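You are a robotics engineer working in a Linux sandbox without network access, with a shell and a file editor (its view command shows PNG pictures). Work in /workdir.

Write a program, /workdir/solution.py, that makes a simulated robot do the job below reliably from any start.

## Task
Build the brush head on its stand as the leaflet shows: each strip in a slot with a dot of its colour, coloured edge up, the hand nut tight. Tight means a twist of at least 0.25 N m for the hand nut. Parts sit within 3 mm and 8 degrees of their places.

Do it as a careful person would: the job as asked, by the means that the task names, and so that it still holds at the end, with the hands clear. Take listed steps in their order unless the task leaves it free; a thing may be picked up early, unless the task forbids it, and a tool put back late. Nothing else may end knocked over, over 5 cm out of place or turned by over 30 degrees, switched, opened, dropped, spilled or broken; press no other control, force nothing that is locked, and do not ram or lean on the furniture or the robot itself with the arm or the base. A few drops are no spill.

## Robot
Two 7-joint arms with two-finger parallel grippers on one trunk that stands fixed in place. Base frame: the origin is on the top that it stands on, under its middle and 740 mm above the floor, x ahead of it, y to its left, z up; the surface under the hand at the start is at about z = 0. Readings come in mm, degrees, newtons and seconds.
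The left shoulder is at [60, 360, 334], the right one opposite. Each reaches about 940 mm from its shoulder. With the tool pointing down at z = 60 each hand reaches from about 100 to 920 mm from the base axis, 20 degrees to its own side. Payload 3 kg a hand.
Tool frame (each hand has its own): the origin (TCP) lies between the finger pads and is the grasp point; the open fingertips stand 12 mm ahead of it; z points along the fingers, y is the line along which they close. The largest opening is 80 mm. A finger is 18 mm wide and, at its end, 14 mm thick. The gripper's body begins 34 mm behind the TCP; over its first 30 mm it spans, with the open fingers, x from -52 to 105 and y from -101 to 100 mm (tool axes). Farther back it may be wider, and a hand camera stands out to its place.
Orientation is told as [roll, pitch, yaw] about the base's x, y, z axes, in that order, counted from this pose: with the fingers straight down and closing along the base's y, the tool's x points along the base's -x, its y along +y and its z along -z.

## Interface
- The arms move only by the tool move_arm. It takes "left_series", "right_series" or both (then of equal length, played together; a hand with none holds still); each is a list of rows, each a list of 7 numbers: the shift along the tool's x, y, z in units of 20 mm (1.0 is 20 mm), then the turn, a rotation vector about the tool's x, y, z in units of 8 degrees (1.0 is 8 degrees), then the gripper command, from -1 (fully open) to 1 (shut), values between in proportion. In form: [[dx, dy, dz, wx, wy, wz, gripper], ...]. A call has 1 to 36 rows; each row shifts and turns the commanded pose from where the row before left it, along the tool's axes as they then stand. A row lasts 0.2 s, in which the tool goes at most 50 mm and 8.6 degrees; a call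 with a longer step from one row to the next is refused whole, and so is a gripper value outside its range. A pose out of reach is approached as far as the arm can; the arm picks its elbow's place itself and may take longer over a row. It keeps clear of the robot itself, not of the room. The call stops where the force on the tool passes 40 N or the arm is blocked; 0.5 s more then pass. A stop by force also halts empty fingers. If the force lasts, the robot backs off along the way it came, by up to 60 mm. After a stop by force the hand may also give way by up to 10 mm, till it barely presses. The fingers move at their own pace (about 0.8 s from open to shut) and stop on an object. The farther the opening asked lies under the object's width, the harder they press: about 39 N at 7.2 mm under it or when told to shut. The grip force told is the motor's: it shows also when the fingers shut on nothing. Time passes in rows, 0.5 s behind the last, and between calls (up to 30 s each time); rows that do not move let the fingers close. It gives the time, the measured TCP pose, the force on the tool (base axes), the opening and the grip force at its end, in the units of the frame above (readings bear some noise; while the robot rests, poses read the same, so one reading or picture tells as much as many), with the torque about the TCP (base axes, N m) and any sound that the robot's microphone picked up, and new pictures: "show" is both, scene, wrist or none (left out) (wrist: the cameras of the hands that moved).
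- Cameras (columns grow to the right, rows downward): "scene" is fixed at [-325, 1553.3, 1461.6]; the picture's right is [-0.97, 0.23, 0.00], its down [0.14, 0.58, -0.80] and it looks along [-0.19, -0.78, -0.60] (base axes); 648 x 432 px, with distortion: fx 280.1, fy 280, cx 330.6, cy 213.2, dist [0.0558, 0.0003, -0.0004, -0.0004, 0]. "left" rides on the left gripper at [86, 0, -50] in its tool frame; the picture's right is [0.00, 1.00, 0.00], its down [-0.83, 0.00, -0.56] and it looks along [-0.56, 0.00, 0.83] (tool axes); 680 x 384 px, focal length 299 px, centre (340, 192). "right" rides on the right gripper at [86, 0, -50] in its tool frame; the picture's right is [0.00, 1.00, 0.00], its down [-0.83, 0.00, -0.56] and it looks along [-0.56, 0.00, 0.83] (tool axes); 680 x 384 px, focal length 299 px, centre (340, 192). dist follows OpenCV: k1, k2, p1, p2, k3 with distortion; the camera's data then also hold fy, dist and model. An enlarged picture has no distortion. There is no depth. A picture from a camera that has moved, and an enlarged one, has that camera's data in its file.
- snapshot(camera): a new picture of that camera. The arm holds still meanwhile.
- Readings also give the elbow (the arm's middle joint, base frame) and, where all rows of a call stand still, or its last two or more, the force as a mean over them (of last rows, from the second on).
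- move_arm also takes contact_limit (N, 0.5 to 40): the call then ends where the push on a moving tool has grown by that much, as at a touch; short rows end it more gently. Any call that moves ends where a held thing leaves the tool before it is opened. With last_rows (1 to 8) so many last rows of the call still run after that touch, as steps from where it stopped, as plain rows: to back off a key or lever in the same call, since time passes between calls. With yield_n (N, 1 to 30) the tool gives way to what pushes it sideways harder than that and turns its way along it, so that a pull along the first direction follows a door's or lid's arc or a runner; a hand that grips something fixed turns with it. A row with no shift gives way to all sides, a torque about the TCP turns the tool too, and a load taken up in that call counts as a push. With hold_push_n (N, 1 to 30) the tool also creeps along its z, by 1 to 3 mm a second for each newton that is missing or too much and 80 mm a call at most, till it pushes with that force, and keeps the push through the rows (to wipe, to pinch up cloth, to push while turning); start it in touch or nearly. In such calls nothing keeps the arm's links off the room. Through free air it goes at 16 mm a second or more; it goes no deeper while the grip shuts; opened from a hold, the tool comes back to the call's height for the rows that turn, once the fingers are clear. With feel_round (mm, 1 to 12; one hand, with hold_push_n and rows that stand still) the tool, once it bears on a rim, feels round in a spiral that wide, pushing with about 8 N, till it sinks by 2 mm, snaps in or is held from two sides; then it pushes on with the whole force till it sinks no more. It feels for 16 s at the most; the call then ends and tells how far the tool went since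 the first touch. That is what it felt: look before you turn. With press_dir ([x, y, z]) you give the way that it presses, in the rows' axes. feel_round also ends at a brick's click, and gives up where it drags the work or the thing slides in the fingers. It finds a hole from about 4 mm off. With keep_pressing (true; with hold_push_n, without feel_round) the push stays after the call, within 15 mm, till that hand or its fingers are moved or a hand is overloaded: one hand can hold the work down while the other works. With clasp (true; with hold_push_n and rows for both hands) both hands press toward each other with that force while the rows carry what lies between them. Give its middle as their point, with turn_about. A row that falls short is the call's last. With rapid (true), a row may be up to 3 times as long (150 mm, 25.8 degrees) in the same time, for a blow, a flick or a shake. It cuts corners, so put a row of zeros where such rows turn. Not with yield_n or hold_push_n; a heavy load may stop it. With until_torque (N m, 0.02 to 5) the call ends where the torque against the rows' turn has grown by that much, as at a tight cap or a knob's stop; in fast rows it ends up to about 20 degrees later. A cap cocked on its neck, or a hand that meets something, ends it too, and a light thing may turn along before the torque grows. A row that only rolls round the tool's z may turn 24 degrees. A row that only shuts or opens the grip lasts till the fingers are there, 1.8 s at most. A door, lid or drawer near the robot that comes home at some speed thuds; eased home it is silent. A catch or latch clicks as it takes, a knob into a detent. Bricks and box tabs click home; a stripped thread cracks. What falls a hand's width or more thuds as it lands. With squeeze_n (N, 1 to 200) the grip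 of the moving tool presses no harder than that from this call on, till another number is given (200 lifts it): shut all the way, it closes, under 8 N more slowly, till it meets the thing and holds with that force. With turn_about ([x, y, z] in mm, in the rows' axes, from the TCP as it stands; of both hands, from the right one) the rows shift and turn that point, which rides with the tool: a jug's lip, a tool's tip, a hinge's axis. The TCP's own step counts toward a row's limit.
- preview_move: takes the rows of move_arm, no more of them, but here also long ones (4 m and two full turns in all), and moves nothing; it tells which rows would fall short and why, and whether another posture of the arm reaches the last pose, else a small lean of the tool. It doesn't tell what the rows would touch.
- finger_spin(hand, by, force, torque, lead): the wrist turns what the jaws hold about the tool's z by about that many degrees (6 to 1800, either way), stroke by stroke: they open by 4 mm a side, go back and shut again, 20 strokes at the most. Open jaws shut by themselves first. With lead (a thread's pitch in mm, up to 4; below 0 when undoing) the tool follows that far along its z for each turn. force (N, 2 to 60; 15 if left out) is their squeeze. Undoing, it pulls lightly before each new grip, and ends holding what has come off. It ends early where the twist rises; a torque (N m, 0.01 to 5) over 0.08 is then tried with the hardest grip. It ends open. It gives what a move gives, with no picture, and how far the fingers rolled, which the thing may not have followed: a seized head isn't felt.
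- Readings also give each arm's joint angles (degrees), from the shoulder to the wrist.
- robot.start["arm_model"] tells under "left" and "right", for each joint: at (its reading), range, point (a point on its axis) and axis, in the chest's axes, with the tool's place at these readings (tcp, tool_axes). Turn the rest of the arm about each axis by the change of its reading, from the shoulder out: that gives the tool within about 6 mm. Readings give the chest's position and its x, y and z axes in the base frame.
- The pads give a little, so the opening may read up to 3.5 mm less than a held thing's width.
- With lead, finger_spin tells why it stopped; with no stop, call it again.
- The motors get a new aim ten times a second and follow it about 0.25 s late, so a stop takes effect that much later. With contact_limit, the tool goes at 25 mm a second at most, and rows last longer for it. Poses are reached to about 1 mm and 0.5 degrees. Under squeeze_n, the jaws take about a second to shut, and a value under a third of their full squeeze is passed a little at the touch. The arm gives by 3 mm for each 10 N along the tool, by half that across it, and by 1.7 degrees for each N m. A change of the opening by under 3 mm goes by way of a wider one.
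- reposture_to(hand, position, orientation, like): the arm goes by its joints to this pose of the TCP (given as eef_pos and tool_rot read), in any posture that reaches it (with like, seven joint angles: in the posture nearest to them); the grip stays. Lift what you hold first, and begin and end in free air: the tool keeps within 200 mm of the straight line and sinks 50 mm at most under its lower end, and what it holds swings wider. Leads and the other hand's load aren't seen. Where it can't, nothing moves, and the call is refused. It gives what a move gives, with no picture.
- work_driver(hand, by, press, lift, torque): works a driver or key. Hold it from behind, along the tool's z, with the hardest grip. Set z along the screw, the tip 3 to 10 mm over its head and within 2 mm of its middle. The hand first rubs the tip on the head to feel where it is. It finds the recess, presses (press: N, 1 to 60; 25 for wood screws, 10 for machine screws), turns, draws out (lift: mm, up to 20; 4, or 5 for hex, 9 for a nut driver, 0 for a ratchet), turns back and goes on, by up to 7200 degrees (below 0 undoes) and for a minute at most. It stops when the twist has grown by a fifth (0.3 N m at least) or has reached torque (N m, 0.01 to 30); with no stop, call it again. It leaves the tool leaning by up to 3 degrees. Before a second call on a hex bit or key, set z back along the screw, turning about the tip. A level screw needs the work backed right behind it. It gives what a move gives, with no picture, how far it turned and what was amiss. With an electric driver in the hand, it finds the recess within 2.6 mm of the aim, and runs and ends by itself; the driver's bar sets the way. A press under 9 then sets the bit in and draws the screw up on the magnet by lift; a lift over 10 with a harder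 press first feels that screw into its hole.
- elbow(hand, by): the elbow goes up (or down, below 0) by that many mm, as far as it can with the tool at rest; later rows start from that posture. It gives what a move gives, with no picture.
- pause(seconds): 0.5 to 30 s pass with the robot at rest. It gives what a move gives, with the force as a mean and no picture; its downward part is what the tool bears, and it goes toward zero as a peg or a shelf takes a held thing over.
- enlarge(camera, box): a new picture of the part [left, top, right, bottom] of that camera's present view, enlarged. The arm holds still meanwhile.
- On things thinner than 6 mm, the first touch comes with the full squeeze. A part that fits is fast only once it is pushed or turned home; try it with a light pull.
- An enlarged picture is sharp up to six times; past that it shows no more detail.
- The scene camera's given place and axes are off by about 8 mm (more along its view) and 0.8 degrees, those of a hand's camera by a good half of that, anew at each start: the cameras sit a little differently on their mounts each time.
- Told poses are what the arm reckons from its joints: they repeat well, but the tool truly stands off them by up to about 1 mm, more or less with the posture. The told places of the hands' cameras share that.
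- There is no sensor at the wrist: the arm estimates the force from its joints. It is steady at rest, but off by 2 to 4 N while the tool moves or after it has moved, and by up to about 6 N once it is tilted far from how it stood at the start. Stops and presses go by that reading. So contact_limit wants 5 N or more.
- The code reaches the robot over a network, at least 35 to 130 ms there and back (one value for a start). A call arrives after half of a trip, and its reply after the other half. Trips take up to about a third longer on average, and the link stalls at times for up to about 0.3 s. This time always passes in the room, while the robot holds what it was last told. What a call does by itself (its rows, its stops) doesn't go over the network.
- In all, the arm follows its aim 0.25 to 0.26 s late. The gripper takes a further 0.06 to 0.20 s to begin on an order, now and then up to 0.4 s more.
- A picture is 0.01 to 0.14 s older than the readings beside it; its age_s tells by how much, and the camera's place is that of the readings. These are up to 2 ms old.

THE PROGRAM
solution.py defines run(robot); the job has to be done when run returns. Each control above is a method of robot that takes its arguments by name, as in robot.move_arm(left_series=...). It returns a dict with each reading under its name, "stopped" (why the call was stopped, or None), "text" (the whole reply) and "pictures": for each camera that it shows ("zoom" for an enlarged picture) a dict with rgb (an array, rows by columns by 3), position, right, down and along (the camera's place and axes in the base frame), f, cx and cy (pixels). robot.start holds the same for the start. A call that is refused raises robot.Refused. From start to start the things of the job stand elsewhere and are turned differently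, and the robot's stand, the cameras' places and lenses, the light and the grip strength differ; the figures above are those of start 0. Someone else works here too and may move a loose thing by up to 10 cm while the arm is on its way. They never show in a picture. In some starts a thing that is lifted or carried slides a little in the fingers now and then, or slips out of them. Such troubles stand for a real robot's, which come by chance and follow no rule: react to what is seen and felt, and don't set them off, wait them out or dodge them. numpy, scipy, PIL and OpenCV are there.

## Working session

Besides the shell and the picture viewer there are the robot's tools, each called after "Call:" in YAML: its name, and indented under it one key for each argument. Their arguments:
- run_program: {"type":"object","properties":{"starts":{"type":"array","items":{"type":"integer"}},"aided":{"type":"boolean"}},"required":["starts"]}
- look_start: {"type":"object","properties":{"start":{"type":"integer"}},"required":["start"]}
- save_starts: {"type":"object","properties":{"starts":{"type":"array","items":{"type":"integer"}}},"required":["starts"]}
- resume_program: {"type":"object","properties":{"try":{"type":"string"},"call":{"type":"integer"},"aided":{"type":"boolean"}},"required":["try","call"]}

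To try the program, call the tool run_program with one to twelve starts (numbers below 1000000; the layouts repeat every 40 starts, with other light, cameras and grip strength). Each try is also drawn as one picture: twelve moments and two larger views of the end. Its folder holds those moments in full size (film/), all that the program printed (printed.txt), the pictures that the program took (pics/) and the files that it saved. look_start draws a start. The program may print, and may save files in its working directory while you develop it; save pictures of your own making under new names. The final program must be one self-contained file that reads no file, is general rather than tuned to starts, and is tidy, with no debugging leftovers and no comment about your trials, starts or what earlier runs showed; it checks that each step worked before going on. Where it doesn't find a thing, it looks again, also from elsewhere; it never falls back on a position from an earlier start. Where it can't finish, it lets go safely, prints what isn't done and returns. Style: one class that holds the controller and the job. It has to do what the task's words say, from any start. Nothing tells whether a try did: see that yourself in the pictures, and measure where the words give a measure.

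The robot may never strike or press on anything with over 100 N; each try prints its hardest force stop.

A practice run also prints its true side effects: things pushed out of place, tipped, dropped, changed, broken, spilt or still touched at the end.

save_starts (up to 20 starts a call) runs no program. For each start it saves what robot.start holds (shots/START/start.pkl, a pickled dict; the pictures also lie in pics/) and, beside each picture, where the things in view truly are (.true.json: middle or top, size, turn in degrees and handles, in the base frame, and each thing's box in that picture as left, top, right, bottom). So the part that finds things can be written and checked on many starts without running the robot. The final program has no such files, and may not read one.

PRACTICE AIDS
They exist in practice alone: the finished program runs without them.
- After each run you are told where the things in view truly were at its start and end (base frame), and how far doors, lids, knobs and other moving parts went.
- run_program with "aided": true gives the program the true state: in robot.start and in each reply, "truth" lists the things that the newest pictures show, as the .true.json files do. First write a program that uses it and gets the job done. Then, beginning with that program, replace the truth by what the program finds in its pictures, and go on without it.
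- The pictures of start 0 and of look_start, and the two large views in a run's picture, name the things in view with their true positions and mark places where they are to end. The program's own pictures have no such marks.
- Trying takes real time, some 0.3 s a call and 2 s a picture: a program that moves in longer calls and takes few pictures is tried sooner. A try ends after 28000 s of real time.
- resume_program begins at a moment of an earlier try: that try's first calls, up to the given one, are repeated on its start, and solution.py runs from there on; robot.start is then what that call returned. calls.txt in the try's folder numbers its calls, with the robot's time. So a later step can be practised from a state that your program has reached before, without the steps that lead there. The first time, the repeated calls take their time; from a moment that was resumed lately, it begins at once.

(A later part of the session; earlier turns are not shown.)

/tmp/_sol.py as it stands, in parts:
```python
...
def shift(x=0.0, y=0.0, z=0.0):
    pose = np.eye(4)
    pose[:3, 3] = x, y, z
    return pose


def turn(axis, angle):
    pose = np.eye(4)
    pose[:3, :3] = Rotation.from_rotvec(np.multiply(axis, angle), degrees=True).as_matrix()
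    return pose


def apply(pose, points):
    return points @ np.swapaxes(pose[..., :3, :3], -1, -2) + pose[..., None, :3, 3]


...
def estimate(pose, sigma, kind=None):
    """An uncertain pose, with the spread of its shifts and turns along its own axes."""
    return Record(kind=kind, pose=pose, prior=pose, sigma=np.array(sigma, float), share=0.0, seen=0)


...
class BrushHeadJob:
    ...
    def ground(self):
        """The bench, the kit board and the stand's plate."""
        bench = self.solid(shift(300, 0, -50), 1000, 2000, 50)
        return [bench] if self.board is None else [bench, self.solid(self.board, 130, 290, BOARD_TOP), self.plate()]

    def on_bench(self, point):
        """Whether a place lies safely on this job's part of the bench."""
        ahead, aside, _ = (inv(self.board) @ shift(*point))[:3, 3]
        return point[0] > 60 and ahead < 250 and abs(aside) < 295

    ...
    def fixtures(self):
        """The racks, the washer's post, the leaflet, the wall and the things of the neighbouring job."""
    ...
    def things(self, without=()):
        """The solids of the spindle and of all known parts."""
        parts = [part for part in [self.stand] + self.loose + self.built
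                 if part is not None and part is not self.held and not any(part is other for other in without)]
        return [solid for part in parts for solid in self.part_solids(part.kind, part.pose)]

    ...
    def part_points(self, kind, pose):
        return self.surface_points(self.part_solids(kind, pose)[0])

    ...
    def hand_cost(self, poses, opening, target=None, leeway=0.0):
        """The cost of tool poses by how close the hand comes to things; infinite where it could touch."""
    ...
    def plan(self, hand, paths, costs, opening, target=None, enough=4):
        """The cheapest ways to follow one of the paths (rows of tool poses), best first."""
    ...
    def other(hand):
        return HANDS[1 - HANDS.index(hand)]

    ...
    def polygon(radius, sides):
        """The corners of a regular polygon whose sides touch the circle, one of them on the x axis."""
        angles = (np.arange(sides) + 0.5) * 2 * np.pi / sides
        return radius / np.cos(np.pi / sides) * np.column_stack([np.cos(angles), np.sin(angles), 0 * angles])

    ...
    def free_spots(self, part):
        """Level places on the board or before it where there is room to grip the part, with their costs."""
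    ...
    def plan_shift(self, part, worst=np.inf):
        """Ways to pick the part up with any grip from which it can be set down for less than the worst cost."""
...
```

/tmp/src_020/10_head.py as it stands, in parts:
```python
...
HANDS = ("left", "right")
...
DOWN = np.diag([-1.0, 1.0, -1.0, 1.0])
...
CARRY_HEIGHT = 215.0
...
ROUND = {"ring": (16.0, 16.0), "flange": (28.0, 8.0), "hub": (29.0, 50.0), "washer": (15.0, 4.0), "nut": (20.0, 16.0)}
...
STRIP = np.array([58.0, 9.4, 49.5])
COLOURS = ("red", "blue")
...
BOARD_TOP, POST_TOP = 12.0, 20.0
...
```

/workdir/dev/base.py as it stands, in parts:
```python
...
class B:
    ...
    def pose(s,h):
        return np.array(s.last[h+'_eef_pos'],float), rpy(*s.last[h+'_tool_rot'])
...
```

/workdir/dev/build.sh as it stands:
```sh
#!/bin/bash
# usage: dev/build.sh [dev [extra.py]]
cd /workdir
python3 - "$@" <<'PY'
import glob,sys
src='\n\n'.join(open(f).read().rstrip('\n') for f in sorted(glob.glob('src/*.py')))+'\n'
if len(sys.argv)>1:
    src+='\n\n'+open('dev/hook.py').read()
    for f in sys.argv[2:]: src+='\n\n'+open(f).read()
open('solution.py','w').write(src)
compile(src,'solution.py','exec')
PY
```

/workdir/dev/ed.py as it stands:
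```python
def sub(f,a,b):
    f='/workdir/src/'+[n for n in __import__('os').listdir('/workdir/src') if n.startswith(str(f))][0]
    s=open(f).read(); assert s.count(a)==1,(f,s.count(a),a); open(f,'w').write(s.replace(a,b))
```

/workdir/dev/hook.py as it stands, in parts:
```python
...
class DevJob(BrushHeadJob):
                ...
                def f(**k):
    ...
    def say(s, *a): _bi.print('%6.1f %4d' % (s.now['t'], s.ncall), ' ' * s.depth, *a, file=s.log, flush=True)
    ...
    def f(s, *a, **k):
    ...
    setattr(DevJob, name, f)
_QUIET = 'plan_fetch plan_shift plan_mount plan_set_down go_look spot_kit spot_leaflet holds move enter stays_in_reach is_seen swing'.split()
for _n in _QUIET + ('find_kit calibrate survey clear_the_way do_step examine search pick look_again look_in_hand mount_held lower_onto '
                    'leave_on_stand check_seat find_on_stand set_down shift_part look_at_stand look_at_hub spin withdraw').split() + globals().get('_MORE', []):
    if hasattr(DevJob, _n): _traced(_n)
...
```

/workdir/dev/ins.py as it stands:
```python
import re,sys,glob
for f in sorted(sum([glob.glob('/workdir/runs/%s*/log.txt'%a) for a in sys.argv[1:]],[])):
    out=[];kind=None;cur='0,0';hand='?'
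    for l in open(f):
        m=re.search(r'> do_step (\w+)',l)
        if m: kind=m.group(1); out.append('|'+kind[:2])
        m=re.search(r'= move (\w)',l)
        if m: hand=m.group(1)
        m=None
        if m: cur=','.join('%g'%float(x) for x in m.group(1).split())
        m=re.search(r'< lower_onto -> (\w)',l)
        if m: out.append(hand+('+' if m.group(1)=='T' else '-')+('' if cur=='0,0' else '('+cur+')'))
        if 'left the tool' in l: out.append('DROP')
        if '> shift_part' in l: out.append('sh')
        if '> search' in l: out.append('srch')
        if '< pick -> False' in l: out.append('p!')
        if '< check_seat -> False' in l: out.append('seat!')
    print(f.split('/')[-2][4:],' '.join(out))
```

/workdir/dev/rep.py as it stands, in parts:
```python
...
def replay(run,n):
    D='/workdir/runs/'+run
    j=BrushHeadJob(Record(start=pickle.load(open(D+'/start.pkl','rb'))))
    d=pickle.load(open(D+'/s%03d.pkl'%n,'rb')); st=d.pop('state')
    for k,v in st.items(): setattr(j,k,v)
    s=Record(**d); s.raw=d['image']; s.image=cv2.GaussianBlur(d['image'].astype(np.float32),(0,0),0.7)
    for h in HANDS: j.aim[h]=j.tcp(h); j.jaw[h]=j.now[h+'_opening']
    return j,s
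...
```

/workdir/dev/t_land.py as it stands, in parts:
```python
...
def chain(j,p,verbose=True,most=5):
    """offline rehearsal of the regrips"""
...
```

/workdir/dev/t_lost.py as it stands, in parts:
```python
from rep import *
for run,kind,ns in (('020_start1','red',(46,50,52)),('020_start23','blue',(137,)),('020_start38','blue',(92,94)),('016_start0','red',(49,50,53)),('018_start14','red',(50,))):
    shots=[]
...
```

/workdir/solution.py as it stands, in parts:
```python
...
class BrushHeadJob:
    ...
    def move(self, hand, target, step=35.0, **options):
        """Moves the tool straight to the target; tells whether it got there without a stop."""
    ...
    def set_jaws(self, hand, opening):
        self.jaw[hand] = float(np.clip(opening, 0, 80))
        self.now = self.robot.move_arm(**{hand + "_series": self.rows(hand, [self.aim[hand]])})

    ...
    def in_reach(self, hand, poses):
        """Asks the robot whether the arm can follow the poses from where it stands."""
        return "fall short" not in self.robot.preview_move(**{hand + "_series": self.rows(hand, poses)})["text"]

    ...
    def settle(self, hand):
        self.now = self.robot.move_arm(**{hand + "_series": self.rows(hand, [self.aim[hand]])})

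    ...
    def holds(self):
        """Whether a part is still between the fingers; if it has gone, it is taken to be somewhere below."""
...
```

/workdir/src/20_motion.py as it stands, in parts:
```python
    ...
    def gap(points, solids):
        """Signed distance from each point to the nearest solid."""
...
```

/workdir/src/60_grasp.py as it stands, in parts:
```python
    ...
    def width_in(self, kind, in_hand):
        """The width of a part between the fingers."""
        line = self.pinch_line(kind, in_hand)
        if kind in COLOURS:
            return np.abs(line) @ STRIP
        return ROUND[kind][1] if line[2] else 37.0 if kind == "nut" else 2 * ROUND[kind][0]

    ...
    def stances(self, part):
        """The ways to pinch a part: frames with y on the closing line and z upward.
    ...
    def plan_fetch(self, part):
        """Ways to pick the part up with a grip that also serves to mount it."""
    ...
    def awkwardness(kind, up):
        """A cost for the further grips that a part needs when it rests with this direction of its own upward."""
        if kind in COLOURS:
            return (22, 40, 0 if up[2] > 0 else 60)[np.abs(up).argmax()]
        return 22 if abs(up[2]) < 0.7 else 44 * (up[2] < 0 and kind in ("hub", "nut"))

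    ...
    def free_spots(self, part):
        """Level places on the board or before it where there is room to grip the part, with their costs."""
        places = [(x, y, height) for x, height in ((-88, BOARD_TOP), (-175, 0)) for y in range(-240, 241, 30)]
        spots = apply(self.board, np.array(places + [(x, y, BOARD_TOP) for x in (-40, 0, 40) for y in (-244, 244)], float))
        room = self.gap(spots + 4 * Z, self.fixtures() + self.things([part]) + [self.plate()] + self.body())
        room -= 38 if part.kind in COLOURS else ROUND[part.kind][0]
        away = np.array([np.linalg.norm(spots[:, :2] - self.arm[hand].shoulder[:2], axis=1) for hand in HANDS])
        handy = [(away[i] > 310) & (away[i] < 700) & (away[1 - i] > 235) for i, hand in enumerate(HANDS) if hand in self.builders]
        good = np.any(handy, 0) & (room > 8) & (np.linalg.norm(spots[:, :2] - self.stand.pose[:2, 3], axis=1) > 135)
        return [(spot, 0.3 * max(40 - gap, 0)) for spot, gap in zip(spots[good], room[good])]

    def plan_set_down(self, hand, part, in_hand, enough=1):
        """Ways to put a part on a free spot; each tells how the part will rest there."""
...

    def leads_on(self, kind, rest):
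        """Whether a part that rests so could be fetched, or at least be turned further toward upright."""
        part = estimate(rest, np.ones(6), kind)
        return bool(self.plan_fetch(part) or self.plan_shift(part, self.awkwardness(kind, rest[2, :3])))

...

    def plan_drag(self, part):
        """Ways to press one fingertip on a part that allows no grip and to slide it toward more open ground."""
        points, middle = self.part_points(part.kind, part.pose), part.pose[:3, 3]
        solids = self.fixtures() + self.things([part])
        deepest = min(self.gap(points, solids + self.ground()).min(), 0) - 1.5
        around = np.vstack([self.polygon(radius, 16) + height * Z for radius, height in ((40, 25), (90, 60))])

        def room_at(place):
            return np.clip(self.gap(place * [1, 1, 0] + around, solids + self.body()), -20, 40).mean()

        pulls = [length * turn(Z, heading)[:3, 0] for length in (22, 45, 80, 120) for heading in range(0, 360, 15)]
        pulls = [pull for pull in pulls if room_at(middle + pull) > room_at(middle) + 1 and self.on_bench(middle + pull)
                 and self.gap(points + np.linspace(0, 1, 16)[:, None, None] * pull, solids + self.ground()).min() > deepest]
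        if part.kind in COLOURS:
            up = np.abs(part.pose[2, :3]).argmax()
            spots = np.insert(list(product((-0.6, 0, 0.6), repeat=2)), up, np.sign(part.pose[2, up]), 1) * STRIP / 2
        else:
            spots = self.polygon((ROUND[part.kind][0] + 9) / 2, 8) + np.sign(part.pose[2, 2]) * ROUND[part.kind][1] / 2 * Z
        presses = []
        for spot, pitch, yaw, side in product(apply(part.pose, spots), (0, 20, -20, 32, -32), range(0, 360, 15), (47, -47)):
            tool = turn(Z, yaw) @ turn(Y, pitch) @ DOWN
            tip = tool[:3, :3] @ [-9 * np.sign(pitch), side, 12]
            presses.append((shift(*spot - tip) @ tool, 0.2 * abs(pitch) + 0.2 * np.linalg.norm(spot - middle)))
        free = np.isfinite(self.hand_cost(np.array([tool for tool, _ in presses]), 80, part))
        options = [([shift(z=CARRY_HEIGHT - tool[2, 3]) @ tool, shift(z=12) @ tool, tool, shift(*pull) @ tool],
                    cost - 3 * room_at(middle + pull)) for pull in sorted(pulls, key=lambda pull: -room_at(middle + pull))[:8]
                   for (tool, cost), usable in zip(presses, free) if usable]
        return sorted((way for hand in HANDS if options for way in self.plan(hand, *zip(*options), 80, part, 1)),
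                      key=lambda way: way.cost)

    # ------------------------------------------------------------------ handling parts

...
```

```bash
cd /workdir/dev; python3 - <<'E'
s=open('/workdir/src/60_grasp.py').read()
a=s.index('    def plan_drag('); b=s.index('    # ------------------------------------------------------------------ handling parts')
s=s[:a]+'''    def pulls(self, part):
        """The best few level shifts that are open to a part, each with a cost by how many grips it then allows."""
        points, middle = self.part_points(part.kind, part.pose), part.pose[:3, 3]
        solids = self.fixtures() + self.things([part]) + self.ground()
        deepest = min(self.gap(points, solids).min(), 0) - 2
        grips = self.grips(part, self.stances(part), (0, 15, -15, 27, -27, 46, -46))
        tools = np.array([tool for tool, _ in grips[::1 + len(grips) // 120]])
        opening = min(self.width_in(part.kind, shift() if part.kind in ROUND else turn(Z, 90)) + 13, 80)
        pulls = []
        for length, heading in product((22, 50, 90, 140, 200), range(0, 360, 15)):
            pull = length * (self.board @ turn(Z, heading))[:3, 0]
            if self.on_bench(middle + pull) and self.gap(points + np.linspace(0, 1, 20)[:, None, None] * pull, solids).min() > deepest:
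                count = np.isfinite(self.hand_cost(shift(*pull) @ tools, opening, part)).sum()
                pulls.append((pull, 0.06 * length - 10 * np.log(0.1 + count)))
        return sorted(pulls, key=lambda entry: entry[1])[:8]

    def plan_drag(self, part):
        """Ways to press one fingertip on a part that allows no grip, and to slide it to where there is more room."""
        if part.kind in COLOURS:
            up = np.abs(part.pose[2, :3]).argmax()
            spots = np.insert(list(product((-0.6, 0, 0.6), repeat=2)), up, np.sign(part.pose[2, up]), 1) * STRIP / 2
        else:
            spots = self.polygon((ROUND[part.kind][0] + 9) / 2, 8) + np.sign(part.pose[2, 2]) * ROUND[part.kind][1] / 2 * Z
        tools, costs = [], []
        for spot, pitch, yaw, side in product(spots, (0, 20, -20, 32, -32), range(0, 360, 15), (47, -47)):
            tool = turn(Z, yaw) @ turn(Y, pitch) @ DOWN
            tools.append(shift(*apply(part.pose, spot[None])[0] - tool[:3, :3] @ [9 * np.sign(pitch), side, 12]) @ tool)
            costs.append(0.2 * abs(pitch) + 0.2 * np.linalg.norm(spot))
        free = np.flatnonzero(np.isfinite(self.hand_cost(np.array(tools), 80, part)))
        options = [([shift(z=CARRY_HEIGHT - tools[i][2, 3]) @ tools[i], shift(z=12) @ tools[i], tools[i], shift(*pull) @ tools[i]],
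                    costs[i] + cost) for pull, cost in self.pulls(part) for i in free]
        ways = [way for hand in HANDS if options for way in self.plan(hand, *zip(*options), 80, part, 1)]
        return sorted(ways, key=lambda way: way.cost)

'''+s[b:]
open('/workdir/src/60_grasp.py','w').write(s)
E
python3 - <<'E'
from t_land import *
j,s=replay('020_start38',93); j.loose=[p for p in j.loose if p.kind!='blue']
for pitch in (20,-20):
    t=turn(Y,pitch)@DOWN; print(pitch,[round((t[:3,:3]@[x,0,12])[2],1) for x in (9,-9)])
p=estimate(shift(495,63,10)@turn(Z,91)@turn(X,-100),np.ones(6),'blue'); print(*chain(j,p),flush=True)
for run,y in (('020_start35',300),('020_start18',250)):
    n=max(int(f[-7:-4]) for f in glob.glob('/workdir/runs/%s/s0*.pkl'%run)); j,s=replay(run,n); print(n,len(j.built)); p=[p for p in j.loose if p.kind=='ring' and p.pose[1,3]>y][0]; j.loose=[o for o in j.loose if o is not p]; print(p.pose[:3,3],*chain(j,p),flush=True)
E
```

```text
20 [np.float64(-8.2), np.float64(-14.4)]
-20 [np.float64(-14.4), np.float64(-8.2)]
LOOP ['drag r c-12 lean0 yaw0 [ -0. -90.   0.] (7s)', 'l c90 lean10 yaw1 (5s) -> [ 165 -144    5] up[ 0 -1  0] lean0 (7s)', 'l c89 lean0 yaw30 (11s) -> [ 165 -114    5] up[ 0 -1  0] lean0 (7s)', 'l c88 lean0 yaw120 (11s) -> [ 165 -114    5] up[ 0 -1  0] lean0 (4s)', 'l c88 lean0 yaw-0 (8s) -> [ 165 -114    5] up[ 0 -1  0] lean0 (7s)']
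22 0Traceback (most recent call last):
  File "<stdin>", line 7, in <module>
IndexError: list index out of range
```

```bash
cd /workdir/dev; python3 - <<'E'
from ed import sub
sub(60,'[9 * np.sign(pitch), side, 12]','[-9 * np.sign(pitch), side, 12]')
E
cat > t_map.py <<'E'
from t_land import *
j,s=replay('020_start38',93); j.loose=[p for p in j.loose if p.kind!='blue']; j.setbacks=[]
p=estimate(np.eye(4),np.ones(6),'blue'); S=j.free_spots(p)
for spot,c in S[int(sys.argv[1])::2]:
    t=time.time(); r=''
    for yaw in range(0,360,45):
        q=estimate(shift(*spot+4.7*Z)@turn(Z,yaw)@turn(X,-90),np.ones(6),'blue'); ws=j.plan_shift(q,40)
        r+=' %4s'%('%s%.0f'%(ws[0].hand[0],ws[0].cost) if ws else '-')
    print(np.round(spot),round(c,1),r,'%.0fs'%(time.time()-t),flush=True)
E
(python3 t_map.py 0 > /tmp/a.txt &  python3 t_map.py 1 > /tmp/b.txt; wait); cat /tmp/a.txt /tmp/b.txt
```

```text
[ 252. -144.   12.] 1.1   r54  r54  l59  l83  l63  l51  r52  l83 24s
[252. -84.  12.] 6.9  l104  r53  l68  l66  l55  l51  l87  l83 30s
[252. -24.  12.] 6.6     -  r53  l83  l53  l51  l84  l83  r86 33s
[ 165. -144.    0.] 0.0  l102    -  r61    - l102    -    -    - 24s
[165. -84.   0.] 5.6  l102    -    -    - l102    -    -    - 23s
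[ 340. -148.   12.] 6.9   l86  r47  l55  l70  l59  r60  l59  r87 27s
[381. 340.  12.] 7.1   l49  l70  l83  l96 l109  l59  l83  l52 24s
[ 252. -114.   12.] 5.8   r57  r53  l59  l83  l60  l51  l63  l83 24s
[252. -54.  12.] 6.9  l114  r53  l83  l56  l51  l61  l83  l83 33s
[253. 216.  12.] 6.9     -  l90    -  l57    -  l90    -    - 33s
[ 165. -114.    0.] 0.0  l102    -    -    - l102    -    -    - 23s
[ 300. -148.   12.] 7.1   l84  r54  l59  l86  l58  r54  r52  l86 32s
[ 380. -148.   12.] 7.1   l86  l91  l55  l64  l86  l91 r108  r59 29s
```

```bash
cd /workdir/dev; python3 - <<'E'
s=open('/workdir/src/60_grasp.py').read()
a=s.index('    def leads_on('); b=s.index('    def pulls(')
s=s[:a]+'''    def outlook(self, kind, rest):
        """The cost of fetching a part that rests so, or at least of turning it further toward upright."""
        part = estimate(rest, np.ones(6), kind)
        ways = self.plan_fetch(part) or self.plan_shift(part, self.awkwardness(kind, rest[2, :3]))
        return ways[0].cost if ways else 200.0

    def choose_set_down(self, part):
        """The way to put the held part down that is best together with the grip after it, or None."""
        tried = []
        for way in self.plan_set_down(part.hand, part, part.in_hand, 24):
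            if tried and (len(tried) == 8 or way.cost + 20 > min(other.cost for other in tried)):
                break
            if not any(np.allclose(way.rest, other.rest, atol=0.1) for other in tried):
                way.cost += self.outlook(part.kind, way.rest)
                tried.append(way)
        return min(tried, key=lambda way: way.cost, default=None)

'''+s[b:]
open('/workdir/src/60_grasp.py','w').write(s)
from ed import sub
sub(60,'''        return [(spot, 0.3 * max(40 - gap, 0)) for''','''        return [(spot, 0.3 * max(40 - gap, 0) + BOARD_TOP - spot[2]) for''')
E
cat > /tmp/t1.py <<'E'
import sys; sys.path.insert(0,'/workdir/dev')
from t_land import *
if sys.argv[1]=='a':
    j,s=replay('020_start38',93); j.loose=[p for p in j.loose if p.kind!='blue']
    p=estimate(shift(495,63,10)@turn(Z,91)@turn(X,-100),np.ones(6),'blue'); print(*chain(j,p),flush=True)
else:
  for run,c in (('020_start35',(171,340,8)),('020_start18',(163,273,8))):
    n=max(int(f[-7:-4]) for f in glob.glob('/workdir/runs/%s/s0*.pkl'%run)); j,s=replay(run,n); print(n,len(j.built),[(p.kind,np.round(p.pose[:2,3])) for p in j.loose if p.kind in ROUND]); j.loose=[o for o in j.loose if np.linalg.norm(o.pose[:3,3]-c)>10]; j.builders=HANDS
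    p=estimate(shift(*c),np.ones(6),'ring'); print(p.pose[:3,3],*chain(j,p),flush=True)
E
(python3 /tmp/t1.py a > /tmp/a.txt &  python3 /tmp/t1.py b > /tmp/b.txt; wait); cat /tmp/a.txt /tmp/b.txt
```

```text
ok3 ['drag r c-12 lean0 yaw0 [ -0. -90.   0.] (7s)', 'l c91 lean10 yaw1 (5s) -> [ 252 -144   17] up[ 0 -1  0] lean0 (34s)', 'l c49 lean52 yaw-60 (3s) -> [ 252 -144   37] up[0 0 1] lean34 (1s)', 'FETCH l c5 lean0 yaw90']
22 0 [('washer', array([249., 140.])), ('hub', array([400., 402.])), ('flange', array([ 357., -182.])), ('flange', array([129., 192.])), ('nut', array([250., 289.])), ('ring', array([159.,  72.]))]
[171. 340.   8.] ok1 ['r c51 lean28 yaw165 (9s) -> [251 -25  20] up[0 0 1] lean27 (1s)', 'FETCH l c4 lean0 yaw-64']
22 0 [('washer', array([250.,  90.])), ('hub', array([274., 365.])), ('flange', array([ 265., -206.])), ('flange', array([103.,  -7.])), ('nut', array([196.,  62.])), ('ring', array([163., 273.]))]
[163. 273.   8.] ok1 ['r c26 lean27 yaw135 (4s) -> [253 195  20] up[0 0 1] lean27 (1s)', 'FETCH r c4 lean0 yaw-30']
```

```bash
cd /workdir/dev; cat > x_drop.py <<'E'
_plain_go = DevJob.go_to_stand
def _go(s):
    if not hasattr(s, 'rng'):
        s.rng = np.random.default_rng(int(abs(s.robot.start['left_eef_pos'][0]) * 10) + _SEED)
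        s.todo = set(s.rng.choice(range(3, 11), _NSTRIP, replace=False)) | set(s.rng.choice([0, 1, 2, 11, 12, 13, 14], _NROUND, replace=False))
    part = s.held
    if len(s.built) in s.todo and part is not None and s.holds():
        s.todo.discard(len(s.built)); hand = part.hand; here = s.aim[hand]
        way = (s.stand.pose[:3, 3] - here[:3, 3]) * [1, 1, 0]
        share = 0.0 if s.rng.random() < 0.45 else s.rng.uniform(0.1, 0.85)
        a = shift(*way * max(share - 0.1, 0) + 15 * Z * (share > 0)) @ here; b = shift(*way * 0.2 * (share > 0)) @ a
        if s.in_reach(hand, [a, b]):
            s.move(hand, a); s.jaw[hand] = s.now[hand + '_opening'] + 6
            s.say('INJECT', part.kind, b[:3, 3]); s.move(hand, b, 8); s.settle(hand); s.set_jaws(hand, 0)
            s.say('INJECTED', s.holds())
    return _plain_go(s)
DevJob.go_to_stand = _go
_SEED, _NSTRIP, _NROUND = 0, 3, 2
E
sed -i "s/_QUIET = 'plan_fetch/_QUIET = 'plan_drag choose_set_down plan_fetch/; s/'leave_on_stand check_seat/'drag leave_on_stand check_seat/" hook.py
python3 - <<'E'
s=open('/workdir/dev/ins.py').read()
s=s.replace("        if '> shift_part' in l","        if 'INJECT ' in l: out.append('INJ')\n        if '> drag' in l: out.append('drag')\n        if '> shift_part' in l")
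open('/workdir/dev/ins.py','w').write(s)
E
cd ..; dev/build.sh dev dev/x_drop.py; python3 -m pyflakes solution.py 2>/dev/null | head
```

```text
(no output)
```

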